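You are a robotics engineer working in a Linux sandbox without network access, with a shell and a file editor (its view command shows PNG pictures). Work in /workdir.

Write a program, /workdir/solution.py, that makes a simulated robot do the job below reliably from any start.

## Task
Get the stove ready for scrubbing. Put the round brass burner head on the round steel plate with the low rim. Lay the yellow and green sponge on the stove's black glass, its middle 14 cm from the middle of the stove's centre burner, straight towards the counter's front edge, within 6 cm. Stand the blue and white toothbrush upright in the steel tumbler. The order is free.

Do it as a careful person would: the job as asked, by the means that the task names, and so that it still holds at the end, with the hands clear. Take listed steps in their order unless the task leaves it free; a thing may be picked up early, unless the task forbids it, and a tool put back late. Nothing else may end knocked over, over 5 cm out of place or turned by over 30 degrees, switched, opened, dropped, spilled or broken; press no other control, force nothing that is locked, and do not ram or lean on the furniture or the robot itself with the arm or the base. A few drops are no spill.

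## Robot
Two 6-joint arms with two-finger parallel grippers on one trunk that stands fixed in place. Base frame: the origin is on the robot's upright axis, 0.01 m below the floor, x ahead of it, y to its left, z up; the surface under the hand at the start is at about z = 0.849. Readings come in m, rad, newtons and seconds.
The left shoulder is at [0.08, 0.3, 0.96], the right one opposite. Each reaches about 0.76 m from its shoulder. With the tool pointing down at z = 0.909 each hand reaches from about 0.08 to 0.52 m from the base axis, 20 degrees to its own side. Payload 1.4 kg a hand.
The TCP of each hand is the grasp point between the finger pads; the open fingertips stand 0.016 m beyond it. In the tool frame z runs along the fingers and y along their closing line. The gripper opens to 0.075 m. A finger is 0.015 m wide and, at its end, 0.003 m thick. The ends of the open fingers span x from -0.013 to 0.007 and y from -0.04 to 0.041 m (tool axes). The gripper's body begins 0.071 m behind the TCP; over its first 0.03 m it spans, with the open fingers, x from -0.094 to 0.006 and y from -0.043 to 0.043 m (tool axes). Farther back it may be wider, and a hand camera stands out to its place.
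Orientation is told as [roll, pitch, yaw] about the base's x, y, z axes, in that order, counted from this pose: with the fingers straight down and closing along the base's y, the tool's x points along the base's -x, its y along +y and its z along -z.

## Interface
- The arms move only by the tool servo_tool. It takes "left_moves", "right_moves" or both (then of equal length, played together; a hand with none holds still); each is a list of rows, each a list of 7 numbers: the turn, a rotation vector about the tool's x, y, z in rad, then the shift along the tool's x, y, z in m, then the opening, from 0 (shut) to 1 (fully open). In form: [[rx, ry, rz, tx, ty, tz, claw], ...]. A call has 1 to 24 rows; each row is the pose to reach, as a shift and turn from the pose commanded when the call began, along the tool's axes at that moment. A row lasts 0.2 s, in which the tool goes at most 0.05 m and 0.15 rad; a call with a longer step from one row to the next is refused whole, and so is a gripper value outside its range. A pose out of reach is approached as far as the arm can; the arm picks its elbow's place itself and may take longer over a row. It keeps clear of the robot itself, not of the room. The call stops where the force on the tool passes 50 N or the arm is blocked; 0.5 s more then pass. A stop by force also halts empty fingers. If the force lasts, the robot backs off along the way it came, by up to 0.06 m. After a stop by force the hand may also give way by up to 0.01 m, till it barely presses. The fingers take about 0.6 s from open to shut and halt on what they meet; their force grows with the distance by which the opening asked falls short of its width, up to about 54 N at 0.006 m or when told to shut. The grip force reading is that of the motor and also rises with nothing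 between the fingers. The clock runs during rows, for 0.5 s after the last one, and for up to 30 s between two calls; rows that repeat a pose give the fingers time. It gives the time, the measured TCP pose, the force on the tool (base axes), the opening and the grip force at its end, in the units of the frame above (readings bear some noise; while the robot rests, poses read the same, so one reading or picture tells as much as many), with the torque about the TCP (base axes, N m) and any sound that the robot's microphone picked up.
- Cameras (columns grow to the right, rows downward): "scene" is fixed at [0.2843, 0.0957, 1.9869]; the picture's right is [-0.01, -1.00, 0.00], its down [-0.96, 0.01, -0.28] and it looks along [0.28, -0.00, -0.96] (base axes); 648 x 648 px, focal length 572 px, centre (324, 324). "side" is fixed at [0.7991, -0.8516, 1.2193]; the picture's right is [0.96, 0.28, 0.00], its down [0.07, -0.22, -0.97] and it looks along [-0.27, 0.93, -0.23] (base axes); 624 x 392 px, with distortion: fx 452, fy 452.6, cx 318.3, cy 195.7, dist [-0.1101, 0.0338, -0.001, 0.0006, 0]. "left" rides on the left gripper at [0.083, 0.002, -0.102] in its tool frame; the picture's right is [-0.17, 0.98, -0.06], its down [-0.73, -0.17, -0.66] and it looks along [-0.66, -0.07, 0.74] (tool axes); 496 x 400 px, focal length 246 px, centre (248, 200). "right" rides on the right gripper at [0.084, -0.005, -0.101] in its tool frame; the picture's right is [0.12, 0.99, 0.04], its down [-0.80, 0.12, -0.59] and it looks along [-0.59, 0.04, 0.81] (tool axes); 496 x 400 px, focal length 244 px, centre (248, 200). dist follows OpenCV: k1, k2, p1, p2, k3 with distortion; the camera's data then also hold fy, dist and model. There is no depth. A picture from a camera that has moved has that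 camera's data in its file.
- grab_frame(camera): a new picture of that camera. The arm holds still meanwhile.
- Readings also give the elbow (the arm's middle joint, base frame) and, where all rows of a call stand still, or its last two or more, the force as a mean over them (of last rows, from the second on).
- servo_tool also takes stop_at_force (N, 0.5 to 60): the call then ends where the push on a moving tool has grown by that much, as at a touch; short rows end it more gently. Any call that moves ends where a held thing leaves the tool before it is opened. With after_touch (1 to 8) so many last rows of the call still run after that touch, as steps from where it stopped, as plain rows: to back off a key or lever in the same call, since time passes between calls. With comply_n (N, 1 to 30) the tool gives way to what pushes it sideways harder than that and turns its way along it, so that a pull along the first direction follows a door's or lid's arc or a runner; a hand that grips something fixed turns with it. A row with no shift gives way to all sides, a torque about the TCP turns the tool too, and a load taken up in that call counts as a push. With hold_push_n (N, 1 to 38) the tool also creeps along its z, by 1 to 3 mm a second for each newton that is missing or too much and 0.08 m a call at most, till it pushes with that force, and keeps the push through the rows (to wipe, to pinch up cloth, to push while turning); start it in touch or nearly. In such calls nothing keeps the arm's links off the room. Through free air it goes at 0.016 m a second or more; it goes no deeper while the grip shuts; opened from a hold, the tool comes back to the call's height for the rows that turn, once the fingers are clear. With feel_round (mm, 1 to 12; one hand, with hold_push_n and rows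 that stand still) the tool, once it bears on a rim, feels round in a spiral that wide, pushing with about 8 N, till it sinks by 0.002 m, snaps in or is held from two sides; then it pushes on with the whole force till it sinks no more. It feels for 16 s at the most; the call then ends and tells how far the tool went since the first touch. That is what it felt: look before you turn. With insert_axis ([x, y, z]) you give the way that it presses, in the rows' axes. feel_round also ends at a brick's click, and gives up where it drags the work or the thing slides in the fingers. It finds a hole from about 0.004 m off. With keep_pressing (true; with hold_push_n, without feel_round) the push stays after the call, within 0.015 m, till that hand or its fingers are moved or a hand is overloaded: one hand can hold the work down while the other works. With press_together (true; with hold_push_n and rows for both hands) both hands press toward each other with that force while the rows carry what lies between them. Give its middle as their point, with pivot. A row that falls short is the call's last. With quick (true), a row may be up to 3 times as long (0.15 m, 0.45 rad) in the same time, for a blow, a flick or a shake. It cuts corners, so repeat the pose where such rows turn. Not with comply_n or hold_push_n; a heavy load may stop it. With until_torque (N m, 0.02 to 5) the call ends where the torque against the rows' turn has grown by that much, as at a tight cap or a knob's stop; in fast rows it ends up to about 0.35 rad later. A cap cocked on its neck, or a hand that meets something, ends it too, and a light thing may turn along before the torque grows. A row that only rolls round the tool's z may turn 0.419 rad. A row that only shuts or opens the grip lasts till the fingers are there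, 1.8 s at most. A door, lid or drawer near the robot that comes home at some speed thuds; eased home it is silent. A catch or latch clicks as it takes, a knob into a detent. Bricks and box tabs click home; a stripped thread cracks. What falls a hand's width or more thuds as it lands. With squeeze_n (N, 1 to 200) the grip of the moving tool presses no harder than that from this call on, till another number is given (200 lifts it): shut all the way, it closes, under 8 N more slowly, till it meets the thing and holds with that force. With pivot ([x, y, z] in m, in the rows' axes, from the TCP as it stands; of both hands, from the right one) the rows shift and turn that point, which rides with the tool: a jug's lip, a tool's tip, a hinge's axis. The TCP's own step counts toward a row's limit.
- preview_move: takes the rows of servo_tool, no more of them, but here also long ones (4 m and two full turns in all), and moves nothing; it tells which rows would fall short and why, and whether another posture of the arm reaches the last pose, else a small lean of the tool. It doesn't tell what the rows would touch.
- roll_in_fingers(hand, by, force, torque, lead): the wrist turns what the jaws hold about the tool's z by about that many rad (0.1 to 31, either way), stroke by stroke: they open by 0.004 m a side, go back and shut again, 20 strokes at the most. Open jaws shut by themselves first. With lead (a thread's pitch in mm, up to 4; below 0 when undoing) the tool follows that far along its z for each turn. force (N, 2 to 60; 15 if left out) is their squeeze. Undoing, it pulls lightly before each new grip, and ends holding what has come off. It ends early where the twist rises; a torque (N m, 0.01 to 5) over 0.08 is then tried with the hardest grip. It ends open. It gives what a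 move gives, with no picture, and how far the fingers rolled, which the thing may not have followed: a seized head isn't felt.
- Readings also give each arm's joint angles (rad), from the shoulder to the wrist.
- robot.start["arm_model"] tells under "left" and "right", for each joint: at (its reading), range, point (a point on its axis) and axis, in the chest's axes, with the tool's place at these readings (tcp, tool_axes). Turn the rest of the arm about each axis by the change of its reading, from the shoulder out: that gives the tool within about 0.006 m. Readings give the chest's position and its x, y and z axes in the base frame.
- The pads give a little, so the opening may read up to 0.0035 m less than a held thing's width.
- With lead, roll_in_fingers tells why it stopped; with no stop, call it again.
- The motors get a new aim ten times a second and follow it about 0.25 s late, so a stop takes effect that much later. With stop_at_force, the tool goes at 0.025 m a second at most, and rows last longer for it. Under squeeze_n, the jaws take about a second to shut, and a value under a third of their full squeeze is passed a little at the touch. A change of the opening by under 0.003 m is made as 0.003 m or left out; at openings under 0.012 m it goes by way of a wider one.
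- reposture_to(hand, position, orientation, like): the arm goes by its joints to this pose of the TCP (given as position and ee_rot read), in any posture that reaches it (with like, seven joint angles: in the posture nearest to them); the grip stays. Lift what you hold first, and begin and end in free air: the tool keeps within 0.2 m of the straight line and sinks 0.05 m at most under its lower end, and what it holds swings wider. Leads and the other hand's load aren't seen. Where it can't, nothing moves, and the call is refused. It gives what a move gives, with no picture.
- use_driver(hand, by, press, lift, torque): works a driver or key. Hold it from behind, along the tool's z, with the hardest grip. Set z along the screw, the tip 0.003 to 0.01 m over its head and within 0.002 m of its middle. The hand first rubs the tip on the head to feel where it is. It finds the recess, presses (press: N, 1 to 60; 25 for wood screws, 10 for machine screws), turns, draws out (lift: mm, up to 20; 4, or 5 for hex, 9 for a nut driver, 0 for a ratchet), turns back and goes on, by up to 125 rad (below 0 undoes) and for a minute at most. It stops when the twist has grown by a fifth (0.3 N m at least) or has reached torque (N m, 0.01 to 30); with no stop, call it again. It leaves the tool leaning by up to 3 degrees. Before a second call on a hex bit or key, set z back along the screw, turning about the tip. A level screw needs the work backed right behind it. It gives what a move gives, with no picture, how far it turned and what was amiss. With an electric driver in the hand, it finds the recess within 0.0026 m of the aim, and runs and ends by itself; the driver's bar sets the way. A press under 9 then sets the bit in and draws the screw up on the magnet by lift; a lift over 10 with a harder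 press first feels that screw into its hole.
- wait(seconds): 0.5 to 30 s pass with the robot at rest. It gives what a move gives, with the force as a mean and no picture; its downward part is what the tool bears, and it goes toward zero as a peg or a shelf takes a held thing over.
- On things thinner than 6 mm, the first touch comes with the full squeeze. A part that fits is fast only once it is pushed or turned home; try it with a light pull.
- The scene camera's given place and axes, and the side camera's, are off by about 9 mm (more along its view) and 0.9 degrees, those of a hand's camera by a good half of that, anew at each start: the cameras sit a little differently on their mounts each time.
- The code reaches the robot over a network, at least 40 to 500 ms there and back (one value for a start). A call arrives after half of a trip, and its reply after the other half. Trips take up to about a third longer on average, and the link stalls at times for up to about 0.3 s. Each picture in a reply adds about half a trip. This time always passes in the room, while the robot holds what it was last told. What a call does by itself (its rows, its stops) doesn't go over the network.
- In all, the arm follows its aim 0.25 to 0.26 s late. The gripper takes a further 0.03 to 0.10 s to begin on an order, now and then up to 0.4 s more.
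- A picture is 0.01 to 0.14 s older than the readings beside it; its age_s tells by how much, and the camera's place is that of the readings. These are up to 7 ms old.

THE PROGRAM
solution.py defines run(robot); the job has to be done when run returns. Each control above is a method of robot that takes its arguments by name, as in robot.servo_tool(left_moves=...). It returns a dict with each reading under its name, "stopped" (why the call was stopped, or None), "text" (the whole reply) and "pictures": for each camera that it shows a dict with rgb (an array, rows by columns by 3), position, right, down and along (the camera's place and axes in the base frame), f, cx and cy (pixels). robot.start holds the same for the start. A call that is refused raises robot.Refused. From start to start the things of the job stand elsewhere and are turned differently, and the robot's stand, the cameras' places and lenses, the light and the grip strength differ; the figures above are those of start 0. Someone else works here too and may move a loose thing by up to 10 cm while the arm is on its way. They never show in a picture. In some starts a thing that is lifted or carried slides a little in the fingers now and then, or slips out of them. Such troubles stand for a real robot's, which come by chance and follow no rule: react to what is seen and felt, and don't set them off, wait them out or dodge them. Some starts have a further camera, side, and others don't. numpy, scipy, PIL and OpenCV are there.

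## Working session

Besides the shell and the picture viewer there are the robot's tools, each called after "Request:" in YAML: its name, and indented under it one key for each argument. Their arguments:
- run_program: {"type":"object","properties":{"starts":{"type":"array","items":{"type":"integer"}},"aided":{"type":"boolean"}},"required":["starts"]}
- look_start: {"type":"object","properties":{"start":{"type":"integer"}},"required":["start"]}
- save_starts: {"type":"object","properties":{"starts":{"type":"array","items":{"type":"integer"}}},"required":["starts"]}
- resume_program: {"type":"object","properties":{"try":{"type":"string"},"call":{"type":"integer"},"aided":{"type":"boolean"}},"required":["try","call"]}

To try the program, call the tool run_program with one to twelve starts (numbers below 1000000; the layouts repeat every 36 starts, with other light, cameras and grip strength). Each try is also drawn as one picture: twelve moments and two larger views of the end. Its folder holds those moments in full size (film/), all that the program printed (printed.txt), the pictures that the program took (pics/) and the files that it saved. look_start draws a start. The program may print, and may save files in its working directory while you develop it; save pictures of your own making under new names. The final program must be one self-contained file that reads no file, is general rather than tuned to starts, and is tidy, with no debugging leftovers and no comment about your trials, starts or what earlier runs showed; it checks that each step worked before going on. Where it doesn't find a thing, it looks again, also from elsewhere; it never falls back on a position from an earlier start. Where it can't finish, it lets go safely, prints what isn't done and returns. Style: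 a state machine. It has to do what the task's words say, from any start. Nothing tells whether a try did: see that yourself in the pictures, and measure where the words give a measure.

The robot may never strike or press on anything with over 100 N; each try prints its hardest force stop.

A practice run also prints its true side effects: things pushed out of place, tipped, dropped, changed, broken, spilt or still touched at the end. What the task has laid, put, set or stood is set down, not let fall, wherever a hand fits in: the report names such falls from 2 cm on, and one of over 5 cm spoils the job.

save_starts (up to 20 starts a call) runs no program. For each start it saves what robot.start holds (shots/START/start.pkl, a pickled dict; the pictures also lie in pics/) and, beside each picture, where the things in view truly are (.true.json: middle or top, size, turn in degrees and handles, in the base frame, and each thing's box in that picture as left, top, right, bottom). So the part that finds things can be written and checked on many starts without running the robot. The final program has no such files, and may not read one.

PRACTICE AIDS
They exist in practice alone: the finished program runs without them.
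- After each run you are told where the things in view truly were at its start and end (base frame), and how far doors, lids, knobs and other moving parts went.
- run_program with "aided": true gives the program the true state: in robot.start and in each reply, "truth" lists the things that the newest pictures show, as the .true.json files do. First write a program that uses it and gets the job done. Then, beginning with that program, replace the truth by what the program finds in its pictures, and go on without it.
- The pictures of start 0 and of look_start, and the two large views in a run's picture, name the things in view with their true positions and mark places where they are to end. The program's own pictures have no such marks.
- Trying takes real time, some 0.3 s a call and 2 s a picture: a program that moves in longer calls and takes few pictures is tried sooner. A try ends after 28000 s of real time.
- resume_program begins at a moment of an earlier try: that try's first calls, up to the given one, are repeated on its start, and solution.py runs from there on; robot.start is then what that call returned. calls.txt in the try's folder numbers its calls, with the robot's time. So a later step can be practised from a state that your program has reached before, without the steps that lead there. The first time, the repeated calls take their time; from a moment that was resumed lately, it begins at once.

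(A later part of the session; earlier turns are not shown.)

View /workdir/dev/m1.png

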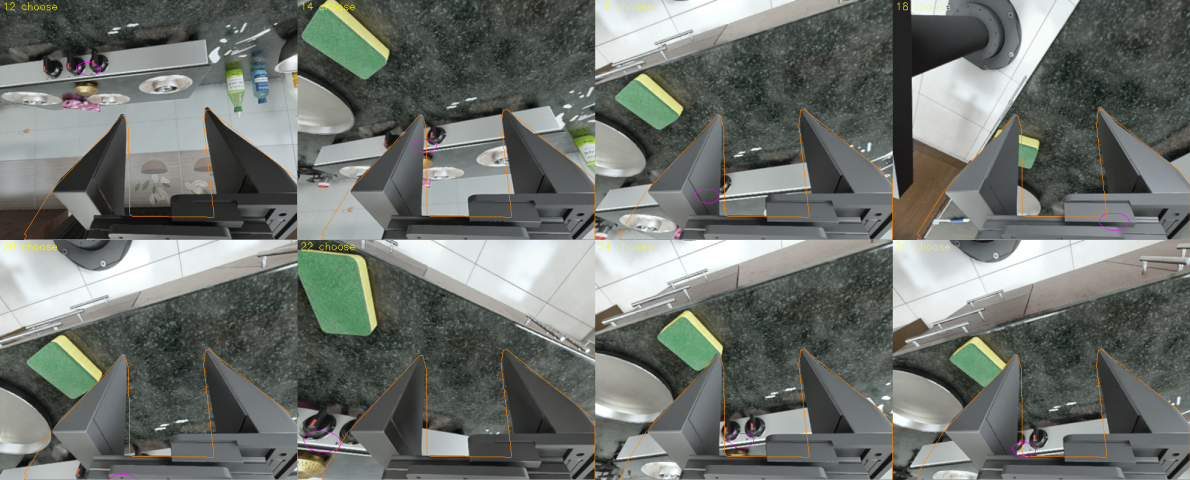

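```bash
cd /workdir/dev && wc -l src/*.py && cat src/00_head.py src/10_geometry.py src/20_pictures.py
```

```text
   37 src/00_head.py
  160 src/10_geometry.py
  285 src/20_pictures.py
  195 src/30_arm.py
  298 src/40_things.py
  214 src/50_kitchen.py
  430 src/60_job.py
 1619 total
"""Gets the stove ready for scrubbing: burner head onto the plate, sponge onto the glass, toothbrush into the tumbler.

The scene camera gives the rough layout and checks the results. Each arm calibrates itself before its first use, from
its fingertips and the speckle of the counter, and then aims with its hand camera. Grips and paths are chosen with a
model of the arm and the kitchen. The class Job, at the end, is the state machine.
"""

import contextlib
import itertools
from collections import Counter, namedtuple

import cv2
import numpy as np
from scipy.optimize import least_squares
from scipy.sparse.csgraph import dijkstra
from scipy.spatial.transform import Rotation

# Nominal sizes in m. Heights of things count from the surface that they stand on.
COUNTER_HEIGHT = 0.84
GLASS, TRAY_RIM, TRAY_RADIUS = 0.1, 0.103, 0.09
BURNER_SPAN, BURNER_SETBACK = 0.485, 0.1145
STOVE_FRONT, STOVE_BACK, STOVE_SIDE, KNOB_FRONT = -0.24, 0.17, 0.36, -0.277
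HEAD_PROFILE = [(0.026, 0.0), (0.0345, 0.008), (0.0345, 0.013), (0.021, 0.024)]
SPONGE_LENGTH, SPONGE_WIDTH, SPONGE_HEIGHT = 0.09, 0.06, 0.032
BRUSH_LENGTH, BRUSH_AXIS, BLUE_MIDDLE = 0.19, 0.005, -0.037
BLUE_PROFILE = [(-0.071, 0.0078), (-0.045, 0.008), (-0.025, 0.0073), (-0.003, 0.0057)]
SPONGE_DISTANCE = 0.14
HUES = {"brass": (22, 66), "green": (72, 165), "yellow": (40, 72), "blue": (200, 255)}

FULL_OPENING = 0.075
FINGERTIPS = np.array([[0.006, -0.039, 0.016], [0.006, 0.039, 0.016]])
UP = np.array([0.0, 0.0, 1.0])
TOOL_DOWN = np.diag([-1.0, 1.0, -1.0, 1.0])


class Setback(Exception):
    """A step did not work."""


# Geometry. A pose is a 4 x 4 matrix; most functions also take arrays of their arguments.

def unit(vector):
    return vector / np.linalg.norm(vector)


def wrap(angle):
    return (angle + np.pi) % (2 * np.pi) - np.pi


def level(heading):
    return np.array([np.cos(heading), np.sin(heading), 0.0])


def heading_of(vector):
    return np.arctan2(vector[..., 1], vector[..., 0])


def apart(a, b):
    """The distance between two points as seen from above."""
    return np.linalg.norm((a - b)[..., :2], axis=-1)


def turn(axis, angle):
    angle = np.asarray(angle, float)
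    pose = np.tile(np.eye(4), angle.shape + (1, 1))
    i, j = (axis + 1) % 3, (axis + 2) % 3
    pose[..., i, i] = pose[..., j, j] = np.cos(angle)
    pose[..., j, i], pose[..., i, j] = np.sin(angle), -np.sin(angle)
    return pose


def shift(vector):
    vector = np.asarray(vector, float)
    pose = np.tile(np.eye(4), vector.shape[:-1] + (1, 1))
    pose[..., :3, 3] = vector
    return pose


def motion(rotation_vector, vector):
    pose = shift(vector)
    pose[:3, :3] = cv2.Rodrigues(np.array(rotation_vector, float))[0]
    return pose


def origin(pose):
    return pose[..., :3, 3]


def rotation_of(pose):
    return Rotation.from_matrix(pose[..., :3, :3]).as_rotvec()


def inverse(pose):
    return np.linalg.inv(pose)


def carry(pose, points):
    return points @ np.swapaxes(pose[..., :3, :3], -1, -2) + origin(pose)[..., None, :]


def local(pose, points):
    """Points in the axes of one pose."""
    return (points - origin(pose)) @ pose[:3, :3]


def standing(position, heading=0.0):
    return shift(position) @ turn(2, heading)


def pointing(heading, tilt):
    """The tool with its fingers tilted from straight down towards the heading, closing level."""
    return turn(2, heading) @ turn(1, -np.asarray(tilt)) @ TOOL_DOWN


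def grid(*values):
    """All combinations of the values, as one flat array for each argument."""
    return [axis.ravel() for axis in np.meshgrid(*values, indexing="ij")]


def circle(radius, height=0.0, count=48):
    return np.array([level(angle) * radius + UP * height for angle in np.arange(count) * 2 * np.pi / count])


def box_distance(points, low, high):
    outside = np.maximum(np.subtract(low, points), points - high)
    return np.linalg.norm(np.maximum(outside, 0), axis=-1) + np.minimum(outside.max(-1), 0)


def post_distance(points, foot, radius, height):
    side, top = apart(points, foot) - radius, points[..., 2] - foot[2] - height
    return np.hypot(np.maximum(side, 0), np.maximum(top, 0)) + np.minimum(np.maximum(side, top), 0)


def rod_distance(points, a, b):
    a, along = a[..., None, :], (b - a)[..., None, :]
    share = np.clip(((points - a) * along).sum(-1) / (along * along).sum(-1), 0, 1)
    return np.linalg.norm(points - a - along * share[..., None], axis=-1)


def robust_fit(misfits, spreads):
    """The parameters, expected within their spreads of zero, that make the misfits (in standard errors) small."""
    spreads = np.asarray(spreads, float)

    def residuals(scaled, knee):
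        raw = misfits(scaled * spreads)
        return np.concatenate([raw / (1 + (raw / knee) ** 2) ** 0.35, scaled])

    scaled = np.zeros(len(spreads))
    for knee in (30.0, 1.5):
        scaled = least_squares(residuals, scaled, args=(knee,), max_nfev=40).x
    return scaled * spreads


class Kinematics:
    """One arm. A posture holds heading, shoulder, elbow, wrist pitch, wrist yaw and roll."""

    SHOULDER, UPPER, FORE, CRANK, WRIST = 0.02, 0.264, 0.2522, 0.2402, 0.074
    TCP = np.array([0.044, 0.0, 0.1663])
    LOW = np.array([-2.58, -1.53, 0.24, -1.535, -1.535, -2.059])
    HIGH = np.array([2.58, 2.05, 3.05, 1.535, 1.535, 2.059])

    def __init__(self, base):
        self.base = base

    def chain(self, posture):
        """The places of shoulder, elbow and wrist, and the poses of the wrist's hub and of the tool."""
        heading, shoulder_angle, elbow_angle, wrist_angle, yaw, roll = np.moveaxis(posture, -1, 0)
        plane = turn(2, heading)

        def link(length, angle):
            return length * (plane[..., :3, 0] * np.sin(angle)[..., None] + UP * np.cos(angle)[..., None])

        pitch = shoulder_angle + elbow_angle + wrist_angle
        shoulder = self.base + self.SHOULDER * plane[..., :3, 0]
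        elbow = shoulder + link(self.UPPER, shoulder_angle)
        wrist = elbow + link(self.FORE, shoulder_angle + elbow_angle - self.CRANK)
        hub = shift(wrist + link(self.WRIST, pitch)) @ plane @ turn(1, pitch)
        return shoulder, elbow, wrist, hub, hub @ turn(0, yaw) @ turn(2, roll) @ shift(self.TCP)

    def pose(self, posture):
        return self.chain(posture)[-1]

    def posture(self, pose):
        """The posture for a pose of the tool. Out of reach, its elbow is at the lower limit."""
        hub = origin(pose @ shift(-self.TCP)) - self.base
        heading = heading_of(hub)
        axes = turn(2, -heading) @ pose
        pitch = wrap(np.arctan2(axes[..., 0, 2], axes[..., 2, 2]) - 2.2) + 2.2
        yaw = -np.arcsin(np.clip(axes[..., 1, 2], -1, 1))
        roll = np.arctan2(axes[..., 1, 0], axes[..., 1, 1])
        out = np.hypot(hub[..., 0], hub[..., 1]) - self.SHOULDER - self.WRIST * np.sin(pitch)
        high = hub[..., 2] - self.WRIST * np.cos(pitch)
        cosine = (out ** 2 + high ** 2 - self.UPPER ** 2 - self.FORE ** 2) / (2 * self.UPPER * self.FORE)
        bend = np.arccos(np.clip(cosine, -1, 1))
        shoulder = np.arctan2(out, high) - np.arctan2(self.FORE * np.sin(bend), self.UPPER + self.FORE * np.cos(bend))
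        elbow = bend + self.CRANK
        return np.stack([heading, shoulder, elbow, pitch - shoulder - elbow, yaw, roll], -1)


# Pictures

def camera_pose(shot):
    axes = np.array([shot["right"], shot["down"], shot["along"]]).T
    return motion(Rotation.from_matrix(axes).as_rotvec(), shot["position"])


class Picture:
    """A colour-balanced picture, the pose of its camera, and which of its pixels the robot's hand hides."""

    def __init__(self, shot, pose):
        rgb = np.asarray(shot["rgb"], np.float32)
        usable = rgb[(rgb.max(2) < 245) & (rgb.min(2) > 35) & (rgb.min(2) > 0.62 * rgb.max(2))]
        cast = np.median(usable / usable.mean(1, keepdims=True), 0) if len(usable) else np.ones(3)
        white = np.clip((rgb.min(2, keepdims=True) - 200) / 40, 0, 1)
        self.rgb = np.minimum(rgb / cast * (1 - white) + rgb.mean(2, keepdims=True) * white, 255).astype(np.float32)
        self.grey = self.rgb.mean(2)
        self.hidden = np.zeros(self.grey.shape, np.uint8)
        self.pose, self.focal = pose, shot["f"]
        self.centre = np.array([shot["cx"], shot["cy"]]) - 0.5

    def project(self, points, pose=None):
        seen = local(self.pose if pose is None else pose, np.asarray(points))
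        return np.clip(seen[..., :2] / np.maximum(seen[..., 2:], 1e-3) * self.focal + self.centre, -1e4, 1e4)

    def rays(self, pixels):
        """The directions of pixels in the camera's axes."""
        flat = (np.asarray(pixels, float) - self.centre) / self.focal
        return np.concatenate([flat, np.ones(flat.shape[:-1] + (1,))], -1)

    def on_plane(self, pixels, height, pose=None):
        pose = self.pose if pose is None else pose
        rays = self.rays(pixels) @ pose[:3, :3].T
        return origin(pose) + rays * (height - pose[2, 3]) / np.minimum(rays[..., 2:], -1e-3)

    def hide(self, points, pose=None):
        """Marks the pixels that a convex body with these corners covers."""
        cv2.fillConvexPoly(self.hidden, cv2.convexHull(self.project(points, pose).astype(np.int32)), 1)

    def shows(self, pixels, border=0):
        """Whether these pixels lie in the picture and are not hidden."""
        last = np.array(self.grey.shape[::-1]) - 1
        hidden = cv2.dilate(self.hidden, np.ones((2 * border + 1, 2 * border + 1)))
        column, row = np.moveaxis(np.clip(np.round(pixels), 0, last).astype(int), -1, 0)
        return ((pixels >= border) & (pixels <= last - border)).all(-1) & (hidden[row, column] == 0)

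    def sample(self, points):
        """The colours at a two-dimensional array of points, and where they are in view."""
        pixels = self.project(points).astype(np.float32)
        return cv2.remap(self.rgb, pixels, None, cv2.INTER_LINEAR, borderMode=cv2.BORDER_REPLICATE), self.shows(pixels)


class TopView:
    """A picture redrawn on a level plane; columns run along the base's x, rows along its y."""

    def __init__(self, picture, height, middle=None, reach=0.85, cell=0.002):
        middle = picture.on_plane(picture.centre, height) if middle is None else middle
        steps = np.arange(-round(reach / cell), round(reach / cell) + 1) * cell
        x, y = np.meshgrid(middle[0] + steps, middle[1] + steps)
        self.cell, self.points = cell, np.stack([x, y, np.full_like(x, height)], -1)
        self.rgb, self.valid = picture.sample(self.points)
        self.grey = self.rgb.mean(2)

    def place(self, column, row):
        return self.points[0, 0] + np.array([column, row, 0.0]) * self.cell


def colour_mask(rgb, colour, saturation=0.22, brightness=45):
    hsv = cv2.cvtColor(cv2.GaussianBlur(rgb, (0, 0), 0.8), cv2.COLOR_RGB2HSV)
    low, high = HUES[colour]
    return (hsv[..., 0] > low) & (hsv[..., 0] < high) & (hsv[..., 1] > saturation) & (hsv[..., 2] > brightness)


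def vivid_mask(rgb, colour, share):
    """Where a matt thing has this colour, sheen included, and at least this share of the strongest tint near by."""
    hsv = cv2.cvtColor(cv2.GaussianBlur(rgb, (0, 0), 0.8), cv2.COLOR_RGB2HSV)
    tint = hsv[..., 1] * hsv[..., 2] * colour_mask(rgb, colour, 0.06, 20)
    strongest = cv2.dilate(cv2.erode(tint, np.ones((5, 5))), np.ones((151, 151)))
    return (tint > np.maximum(share * strongest, 14)) & (strongest > 22)


def patches(mask, least):
    """The connected parts of a mask that hold at least so many pixels, largest first."""
    mask = cv2.morphologyEx(mask.astype(np.uint8), cv2.MORPH_OPEN, np.ones((3, 3)))
    mask = cv2.morphologyEx(mask, cv2.MORPH_CLOSE, np.ones((3, 3)))
    count, labels, stats, _ = cv2.connectedComponentsWithStats(mask)
    return [labels == k for k in sorted(range(1, count), key=lambda k: -stats[k, 4]) if stats[k, 4] >= least]


def outline(patch):
    return max(cv2.findContours(patch.astype(np.uint8), cv2.RETR_EXTERNAL, cv2.CHAIN_APPROX_NONE)[0], key=len)[:, 0]


def slopes(grey, blur=1.0):
    """The direction in which the picture brightens, of a length near 1 on every clear edge."""
    dy, dx = np.gradient(np.log(cv2.GaussianBlur(grey, (0, 0), blur) + 15))
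    size = np.hypot(dx, dy) + 0.03 / blur
    return dx / size, dy / size


def bright_discs(view, radius, allowed=True):
    """(score, middle) of bright discs of about this radius, best first; a whole, sharp outline scores near 1."""
    dx, dy = (slope * view.valid for slope in slopes(view.grey))
    radii = radius / view.cell * np.linspace(0.93, 1.07, 9)
    responses = []
    for size in radii:
        y, x = np.mgrid[-int(size) - 3:int(size) + 4, -int(size) - 3:int(size) + 4]
        distance = np.hypot(x, y) + 1e-9
        ring = np.exp(-0.5 * ((distance - size) / 0.6) ** 2)
        ring /= ring.sum() * distance
        responses.append(-cv2.filter2D(dx, -1, ring * x) - cv2.filter2D(dy, -1, ring * y))
    response = np.max(responses, 0) * allowed
    spokes = circle(1.0, count=90)[:, :2]
    found = []
    for row, column in zip(*np.nonzero((response >= cv2.dilate(response, np.ones((15, 15)))) & (response > 0.15))):
        size = radii[np.argmax([each[row, column] for each in responses])]
        ring = ([column, row] + spokes * (size + np.array([-0.7, 0.0, 0.7]))[:, None, None]).astype(np.float32)
        slope = np.stack([cv2.remap(each, ring, None, cv2.INTER_LINEAR) for each in (dx, dy)], -1)
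        strength = np.linalg.norm(slope, axis=-1) + 1e-6
        inward = np.clip(-(slope * spokes).sum(-1) / strength, 0, 1)
        in_view = cv2.remap(np.float32(view.valid), ring, None, cv2.INTER_NEAREST).mean()
        found.append(((strength * inward ** 12).max(0).mean() / max(in_view, 0.55), view.place(column, row)))
    return sorted(found, key=lambda disc: -disc[0])


def find_stove(picture, counter):
    """The pose of the centre burner's foot, its x towards the stove's back, from the three drip trays."""
    trays = bright_discs(TopView(picture, counter + TRAY_RIM), TRAY_RADIUS)[:15]
    best, found = 0.6, None
    for (score_a, a), (score_b, b) in itertools.combinations(trays, 2):
        misfit = abs(apart(a, b) / BURNER_SPAN - 1)
        if misfit < 0.07:
            back = unit(np.cross(a - b, UP))
            back *= np.sign(back @ (a + b))
            centre = (a + b) / 2 + back * BURNER_SETBACK
            score_c, seen = next((tray for tray in trays if apart(tray[1], centre) < 0.02), (0.0, centre))
            score = score_a + score_b + score_c - 2 * misfit
            if score > best:
                best, found = score, standing((seen if score_c > 0.5 else centre) - UP * TRAY_RIM, heading_of(back))
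    return found


def find_counter_edge(picture, stove):
    """A pose on the counter's front edge, its x inward: the first long line before the stove with light beyond it."""
    view = TopView(picture, stove[2, 3])
    dx, dy = slopes(view.grey, 1.5)
    strong = view.valid & (np.hypot(dx, dy) > 0.6)
    offsets, dx, dy = (view.points - origin(stove))[strong], dx[strong], dy[strong]
    headings = heading_of(stove[:3, 0]) + np.radians(np.arange(-25, 25, 0.5))
    distances = np.arange(0.4, 0.8, view.cell)
    votes = []
    for inward in map(level, headings):
        square = -(dx * inward[0] + dy * inward[1]) > 0.97 * np.hypot(dx, dy)
        votes.append(np.convolve(np.histogram(-offsets[square] @ inward, distances)[0], np.ones(3), "same"))
    votes = np.array(votes)
    if votes.max() < 100:
        return None
    lines = np.argwhere((votes >= cv2.dilate(votes, np.ones((17, 17)))) & (votes > 0.45 * votes.max()))
    row, column = min(lines, key=lambda line: line[1])
    return standing(origin(stove) - level(headings[row]) * distances[column], headings[row])


def rate_patches(view, mask, size, shiny_disc=False):
    """Yields, for each patch of the mask, its misfit to this length and width and its pose along its length."""
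    for patch in patches(mask & view.valid, 0.3 * np.prod(size) / view.cell ** 2):
        middle, sides, angle = cv2.minAreaRect(outline(patch))
        misfit = np.abs(np.log((np.sort(sides)[::-1] * view.cell + 0.01) / (np.array(size) + 0.013))).sum()
        if shiny_disc and misfit < 1:
            hull = cv2.convexHull(outline(patch))
            roundness = cv2.contourArea(hull) / (np.pi * cv2.minEnclosingCircle(hull)[1] ** 2)
            contrast = view.grey[apart(view.points, view.place(*middle)) < 0.4 * min(sides) * view.cell + 0.002].std()
            misfit += max(0.0, 0.88 - roundness) + max(0.0, 1 - contrast / 20)
        yield misfit, standing(view.place(*middle), np.radians(angle + 90 * (sides[1] > sides[0])))


def bristle_evidence(picture, brush):
    """Above 0 if the brush's white neck goes on along the pose's x, below 0 if it goes on at the other end."""
    scores = []
    for sense in (1, -1):
        x, y = np.meshgrid(BLUE_MIDDLE + sense * np.linspace(0.068, 0.115, 16), np.linspace(-0.018, 0.018, 13))
        rgb, valid = picture.sample(carry(brush, np.stack([x, y, np.full_like(x, BRUSH_AXIS)], -1)))
        whiteness = np.log(cv2.blur(rgb.min(2), (3, 1)) + 15)
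        middle, sides = whiteness[4:9].max(0), np.maximum(whiteness[:2].mean(0), whiteness[-2:].mean(0))
        seen = valid[4:9].all(0)
        score = np.clip(middle - sides - 0.3, -0.3, 0.4) + np.clip(middle - np.log(150), -0.6, 0.3)
        scores.append(np.median(score[seen]) if seen.sum() > 3 else 0.0)
    return scores[0] - scores[1]


def fit_outline(picture, mask, model, placed, spreads, trust):
    """Fits a convex model, put in place by placed(parameters), to the patch of the mask that suits it best.

    Trust holds the weights of the outline's lower side, which reflections blur, and of its upper one, which sheen does.
    Returns the pose and the misfit in pixels, or None and infinity.
    """
    spokes = circle(1.0, count=32)[:, :2]
    guess = carry(placed(np.zeros(len(spreads))), model)
    expected = cv2.contourArea(cv2.convexHull(picture.project(guess).astype(np.float32)))
    upward = spokes @ unit(np.diff(picture.project([guess.mean(0), guess.mean(0) + UP * 0.01]), axis=0)[0])
    weights = np.select([upward < -0.2, upward > 0.3], trust, 1.0)
    found = [(np.inf, None, np.inf)]
    for patch in patches(mask & (picture.hidden == 0), 0.15 * expected)[:3]:
        edge = outline(patch).astype(float)
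        extents = edge @ spokes.T
        usable = ~((extents > extents.max(0) - 1.0) & ~picture.shows(edge, 3)[:, None]).any(0) & (weights > 0)
        if usable.sum() < 0.35 * np.count_nonzero(weights):
            continue

        def misfits(parameters):
            drawn = picture.project(carry(placed(parameters), model)) @ spokes[usable].T
            return (drawn.max(0) - extents.max(0)[usable]) * weights[usable]

        parameters = robust_fit(misfits, spreads)
        misfit = np.abs(misfits(parameters)).mean()
        found.append((misfit + 0.5 * np.linalg.norm(parameters / spreads), placed(parameters), misfit))
    return min(found, key=lambda each: each[0])[1:]


def find_fingertips(picture, expected):
    """The pixels of both dark fingertips before a light background, or None."""
    tips = []
    along = unit(np.array([[0, 1], [-1, 0]]) @ (expected[1] - expected[0]))
    for left, top in np.round(expected).astype(int) - 32:
        window = cv2.GaussianBlur(picture.grey, (0, 0), 0.7)[max(top, 0):top + 72, max(left, 0):left + 64]
        light, dark = np.median(window[:12]), np.percentile(window, 3)
        fingers = [patch for patch in patches(window < (light + dark) / 2, 60) if patch[-1].any()]
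        if light < 1.6 * dark + 10 or not fingers or fingers[0][0].any():
            return None
        pixels = np.argwhere(fingers[0])[:, ::-1] + [max(left, 0), max(top, 0)]
        tips.append(pixels[pixels @ along > (pixels @ along).max() - 2.0].mean(0) + along * 1.5)
    return np.array(tips)


def speckle_matches(pictures, height, bare):
    """(i, j, pixels in i, pixels in j) of the same specks of the counter in pairs of pictures."""
    sift, features, matches = cv2.SIFT_create(contrastThreshold=0.012), [], []
    for picture in pictures:
        pixels = np.stack(np.meshgrid(*map(np.arange, picture.grey.shape[::-1])), -1)
        points = picture.on_plane(pixels, height)
        mask = bare(points) & (apart(points, origin(picture.pose)) < 0.4) & picture.shows(pixels, 5)
        spots, descriptors = sift.detectAndCompute(picture.grey.astype(np.uint8), mask.astype(np.uint8))
        features.append((np.array([spot.pt for spot in spots]) - 0.25, descriptors))
    for i, j in itertools.combinations(range(len(pictures)), 2):
        if min(len(features[i][0]), len(features[j][0])) < 15:
            continue
        pairs = cv2.BFMatcher().knnMatch(features[i][1], features[j][1], k=2)
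        pairs = [first for first, second in pairs if first.distance < 0.78 * second.distance]
        if len(pairs) < 15:
            continue
        a, b = features[i][0][[pair.queryIdx for pair in pairs]], features[j][0][[pair.trainIdx for pair in pairs]]
        good = np.flatnonzero(cv2.findHomography(a, b, cv2.RANSAC, 1.2)[1])
        if len(good) >= 12:
            good = good[np.linspace(0, len(good) - 1, min(len(good), 30)).astype(int)]
            matches.append((i, j, a[good], b[good]))
    return matches


def speckle_ties(scene, pictures, height, bare):
    """(point of the counter, its pixel in the scene picture) for spots that the hand's pictures show too."""
    def texture(view):
        grey = np.log(view.grey + 15)
        return np.clip(cv2.GaussianBlur(grey, (0, 0), 0.9) - cv2.GaussianBlur(grey, (0, 0), 4), -0.15, 0.15)

    ties, half, search = [], 20, 38
    for picture in pictures:
        middle = picture.on_plane(picture.centre * [1, 0.6], height)
        near, far = (TopView(each, height, middle, 0.3) for each in (picture, scene))
        usable, near_texture, far_texture = near.valid & bare(near.points), texture(near), texture(far)
        reach = half + search
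        for row, column in itertools.product(range(reach, len(usable) - reach, half), repeat=2):
            if usable[row - half:row + half + 1, column - half:column + half + 1].mean() > 0.97:
                scores = cv2.matchTemplate(far_texture[row - reach:row + reach + 1, column - reach:column + reach + 1],
                                           near_texture[row - half:row + half + 1, column - half:column + half + 1],
                                           cv2.TM_CCOEFF_NORMED)
                _, score, _, (x, y) = cv2.minMaxLoc(scores)
                if score > 0.35:
                    ties.append((near.place(column, row), far.place(column + x - search, row + y - search)))
    if not ties:
        return []
    offsets = np.array([seen - point for point, seen in ties])
    agree = apart(offsets[:, None], offsets[None]) < 0.01
    chosen = np.flatnonzero(agree[agree.sum(1).argmax()])
    return [(ties[k][0], scene.project(ties[k][1])) for k in chosen] if len(chosen) >= 4 else []
```

```bash
cd /workdir/dev && cat src/30_arm.py
```

```text
# The arms

class Arm:
    """Moves one arm and keeps its readings.

    Reading and command are postures as the motors count them. All other postures and poses are true ones: the
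    calibration adds an offset to each joint and shifts the base so that the TCP of the home posture stays in place.
    """

    # Balls (x, y, z, radius) in the tool's axes; a finger's y counts outward from its pad.
    FINGER = np.array([[0.002, 0.001, 0.011, 0.005], [-0.005, 0.001, 0.011, 0.005], [-0.003, 0.002, -0.008, 0.009],
                       [-0.005, 0.007, -0.03, 0.011], [-0.025, 0.007, -0.028, 0.011], [-0.008, 0.013, -0.055, 0.014],
                       [-0.035, 0.013, -0.055, 0.014], [-0.06, 0.012, -0.057, 0.014], [-0.082, 0.01, -0.068, 0.013]])
    BODY = np.array([[x, y, -0.087, 0.018] for x in (-0.011, -0.044, -0.077) for y in (-0.03, 0.0, 0.03)]
                    + [[-0.044, 0.0, z, 0.033] for z in (-0.125, -0.165)]
                    + [[x, 0.0, -0.109, 0.008] for x in (0.0, 0.016, 0.032, 0.048, 0.064)])
    FINGER_HULL = np.array([[x, y, 0.016] for x in (0.007, -0.01) for y in (0.0, 0.003)]
                           + [[x, y, z] for x, z in ((0.007, -0.06), (0.007, -0.08), (-0.094, -0.07)) for y in (0.0, 0.028)])
    BODY_HULL = np.array(list(itertools.product((0.0, -0.094), (-0.07, 0.07), (-0.069, -0.14))))
    STIFFNESS = np.array([80.0, 80.0, 80.0, 10.0, 10.0, 10.0])

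    def __init__(self, robot, hand):
        self.robot, self.hand = robot, hand
        points = robot.start["arm_model"][hand]["point"]
        base = np.array([*points[0][:2], points[1][2]]) + robot.start["chest position"]
        self.nominal = self.kinematics = Kinematics(base)
        self.offsets = np.zeros(6)
        self.calibrated = False
        self.counter, self.scene_fix = COUNTER_HEIGHT, np.eye(4)
        self.take(robot.start)
        self.home = self.command = self.reading
        self.command_known = True
        self.claw, self.load = self.opening, 0.0
        self.told_mount = self.mount = inverse(self.pose) @ camera_pose(robot.start["pictures"][hand])

    def take(self, reply):
        rotation = Rotation.from_euler("xyz", reply[self.hand + "_ee_rot"]).as_rotvec()
        self.reading = self.nominal.posture(motion(rotation, reply[self.hand + "_position"]) @ TOOL_DOWN)
        self.opening = reply[self.hand + "_opening"]
        self.reply = reply

    @property
    def posture(self):
        return self.reading + self.offsets

    @property
    def pose(self):
        return self.kinematics.pose(self.posture)

    def kinematics_with(self, offsets):
        shifted = origin(self.nominal.pose(self.home + offsets)) - origin(self.nominal.pose(self.home))
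        return Kinematics(self.nominal.base - shifted)

    def leeway(self, poses):
        """How far each joint is from its limits. A nearly straight elbow, where readings go astray, counts as one."""
        postures = np.stack([self.kinematics.posture(poses) - self.offsets, self.nominal.posture(poses)])
        return np.minimum(postures - Kinematics.LOW - [0, 0, 0.27, 0, 0, 0], Kinematics.HIGH - postures).min(0)

    def heading_to(self, point):
        return heading_of(point - self.kinematics.base)

    def balls(self, postures, opening):
        """The middles and radii of balls round the hand (fingers first), the wrist and the forearm."""
        _, elbow, wrist, hub, tool = self.kinematics.chain(postures)
        finger = self.FINGER[:, :3] + np.multiply.outer(opening, [[0, 0.5, 0]])
        body = np.vstack([self.BODY, [*origin(self.mount @ shift([0, 0, -0.012])), 0.018]])
        links = [origin(hub @ shift([-0.06, 0, 0]))] + [wrist + (elbow - wrist) * share for share in (0, 0.25, 0.5, 1)]
        middles = [carry(tool, part) for part in (finger, finger * [1, -1, 1], body[:, :3])] + [np.stack(links, -2)]
        return np.concatenate(middles, -2), np.r_[self.FINGER[:, 3], self.FINGER[:, 3], body[:, 3], [0.042] * len(links)]

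    def look(self):
        shot = self.robot.grab_frame(camera=self.hand)["pictures"][self.hand]
        self.reading = self.nominal.posture(camera_pose(shot) @ inverse(self.told_mount))
        picture = Picture(shot, self.pose @ self.mount)
        finger = self.FINGER_HULL + [0, self.opening / 2, 0]
        for part in (finger, finger * [1, -1, 1], self.BODY_HULL):
            picture.hide(part, self.mount)
        return picture

    def hide_in(self, picture):
        """Marks what the arm hides in a picture from above."""
        *joints, hub, _ = self.kinematics.chain(self.posture)
        for a, b in zip(joints, joints[1:] + [origin(hub)]):
            picture.hide(np.vstack([a + circle(0.06), b + circle(0.06)]))
        for middle, radius in zip(*self.balls(self.posture, self.opening)):
            picture.hide(middle + circle(radius + 0.006))

    def play(self, commands, **options):
        for first in range(0, len(commands), 24):
            part = np.clip(commands[first:first + 24], Kinematics.LOW + [0, 0, 0.15, 0, 0, 0], Kinematics.HIGH)
            steps = inverse(self.nominal.pose(self.command)) @ self.nominal.pose(part)
            rows = np.c_[rotation_of(steps), origin(steps), np.full(len(part), np.clip(self.claw / FULL_OPENING, 0, 1))]
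            self.take(self.robot.servo_tool(**{self.hand + "_moves": rows.tolist()}, **options))
            self.command = part[-1]
            if self.reply["stopped"] or "out of reach" in self.reply["text"]:
                self.command, self.command_known = self.reading, False
                raise Setback(f"the {self.hand} arm stopped short ({self.reply['stopped'] or 'out of reach'})")

    def restate_command(self):
        """After a stop the commanded pose is unknown; this commands the present one outright."""
        if not self.command_known:
            command, pose = self.reading, self.nominal.pose(self.reading) @ TOOL_DOWN
            angles = Rotation.from_matrix(pose[:3, :3]).as_euler("xyz")
            self.take(self.robot.reposture_to(hand=self.hand, position=origin(pose).tolist(), orientation=angles.tolist(),
                                              like=self.reply[self.hand + "_joint angles"]))
            self.command, self.command_known = command, True

    def lag(self, posture):
        """By how much friction keeps each joint behind its command."""
        reach = apart(origin(self.kinematics.pose(posture)), self.kinematics.base)
        return np.array([0.004, 0.002 + 0.025 * reach ** 2, 0.007, 0.007, 0.005, 0.005])

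    def sag(self, posture):
        """By how much the load in the hand pulls each joint off its command."""
        rises = self.kinematics.pose(posture + 1e-4 * np.eye(6))[:, 2, 3] - self.kinematics.pose(posture)[2, 3]
        return -self.load * rises / 1e-4 / self.STIFFNESS

    def follow(self, waypoints, pace=1.0):
        """Goes through the postures, easing in and out, with the command ahead of each joint by its lag."""
        waypoints = [self.posture, *waypoints]
        fine = np.concatenate([np.linspace(a, b, 40) for a, b in zip(waypoints, waypoints[1:])])
        poses = self.kinematics.pose(fine)
        steps = inverse(poses[:-1]) @ poses[1:]
        rows = np.maximum(np.linalg.norm(origin(steps), axis=1) / 0.034, np.linalg.norm(rotation_of(steps), axis=1) / 0.115)
        rows = np.concatenate([[0], np.cumsum(np.maximum(rows, np.abs(np.diff(fine, axis=0)).max(1) / 0.2))]) / pace
        count = int(np.ceil(rows[-1])) + 2
        speeds = np.minimum(np.minimum(np.arange(count), np.arange(count)[::-1]) + 1, 3)
        marks = np.cumsum(speeds) / speeds.sum() * rows[-1]
        commands, previous, lead = [], self.posture, self.command - self.reading + self.sag(self.posture)
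        for posture in np.array([np.interp(marks, rows, joint) for joint in fine.T]).T:
            change, lag = posture - previous, self.lag(posture)
            held = np.clip(lead, -lag, lag)
            wanted = held + (lag * np.sign(change) - held) * np.minimum(np.abs(change) / 0.008, 1)
            lead = lead + np.clip(wanted - lead, -0.012, 0.012)
            commands.append(posture - self.offsets + lead - self.sag(posture))
            previous = posture
        self.play(commands)

    def jacobian(self):
        """For each joint, the TCP's shift and the tool's turn (as a shift at 0.12 m) per radian, in the tool's axes."""
        steps = inverse(self.pose) @ self.kinematics.pose(self.posture + 1e-4 * np.eye(6))
        return np.c_[origin(steps), 0.12 * rotation_of(steps)].T / 1e-4

    def settle(self, pose, across=0.002):
        """Nudges the joints through their friction until the tool is at the pose, most exactly across the fingers."""
        for _ in range(10):
            step = inverse(self.pose) @ pose
            miss = np.concatenate([origin(step), 0.12 * rotation_of(step)])
            if abs(miss[1]) < across and np.linalg.norm(miss) < 0.005:
                return
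            jacobian = self.jacobian()
            change = np.linalg.solve(jacobian.T @ jacobian + 0.025 ** 2 * np.eye(6), jacobian.T @ miss)
            if np.linalg.norm(miss) < 0.005:
                joint = np.argmax(jacobian[1] ** 2 / (jacobian ** 2).sum(0))
                change = np.eye(6)[joint] * miss[1] / jacobian[1, joint]
            change *= np.abs(change) * np.linalg.norm(jacobian, axis=0) > min(across, 0.0012)
            lead = self.command - self.reading + self.sag(self.posture)
            slack = np.maximum(0.6 * self.lag(self.posture) - lead * np.sign(change), 0)
            command = self.command + np.clip(0.8 * change + np.sign(change) * slack, -0.025, 0.025)
            self.play([np.clip(command, self.reading - 0.07, self.reading + 0.07)])

    def touch_down(self, pose, early, beyond, firmness, push=0.0):
        """Sinks straight down on the pose until the tool stops following; returns how far above the pose that was.

        The touch is expected between early above the pose and beyond below it. Firmness is the way that the command
        goes on to make sure of it; push is the part of that way that is not taken back.
        """
        def above(height, drift=0.0):
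            return self.kinematics.posture(shift(UP * height + drift) @ pose)

        self.follow([above(self.pose[2, 3] - pose[2, 3] - 0.014)], 0.3)
        height, missed = self.pose[2, 3] - pose[2, 3], 0.0
        while height > -beyond and missed < (firmness if height < early else 0.012):
            step = np.clip(height - early, 0.004, 0.004 if missed else 0.01)
            drift = np.clip(0.5 * (origin(pose) - origin(self.pose)) * [1, 1, 0], -0.002, 0.002) * (missed == 0)
            self.play([self.command + above(height - step, drift) - above(height)])
            sunk, height = height - (self.pose[2, 3] - pose[2, 3]), self.pose[2, 3] - pose[2, 3]
            missed = 0.0 if sunk > 0.6 * step else missed + step - sunk
        if missed:
            self.play([self.command + above(height + missed - push) - above(height)])
        return height

    def set_claw(self, opening, squeeze=200, rows=1):
        self.claw = opening
        self.play([self.command] * rows, squeeze_n=squeeze)

    def shut(self, squeeze):
        """Shuts the fingers. On a thin thing they may overshoot the squeeze; then they take it anew."""
        self.set_claw(0.0, squeeze, rows=3)
        for gap in (0.007, 0.008, 0.009, 0.01):
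            if self.opening > 0.002 and self.reply[self.hand + "_grip_force"] > 2 * squeeze + 6:
                self.set_claw(self.opening + gap)
                self.set_claw(0.0, squeeze, rows=3)
```

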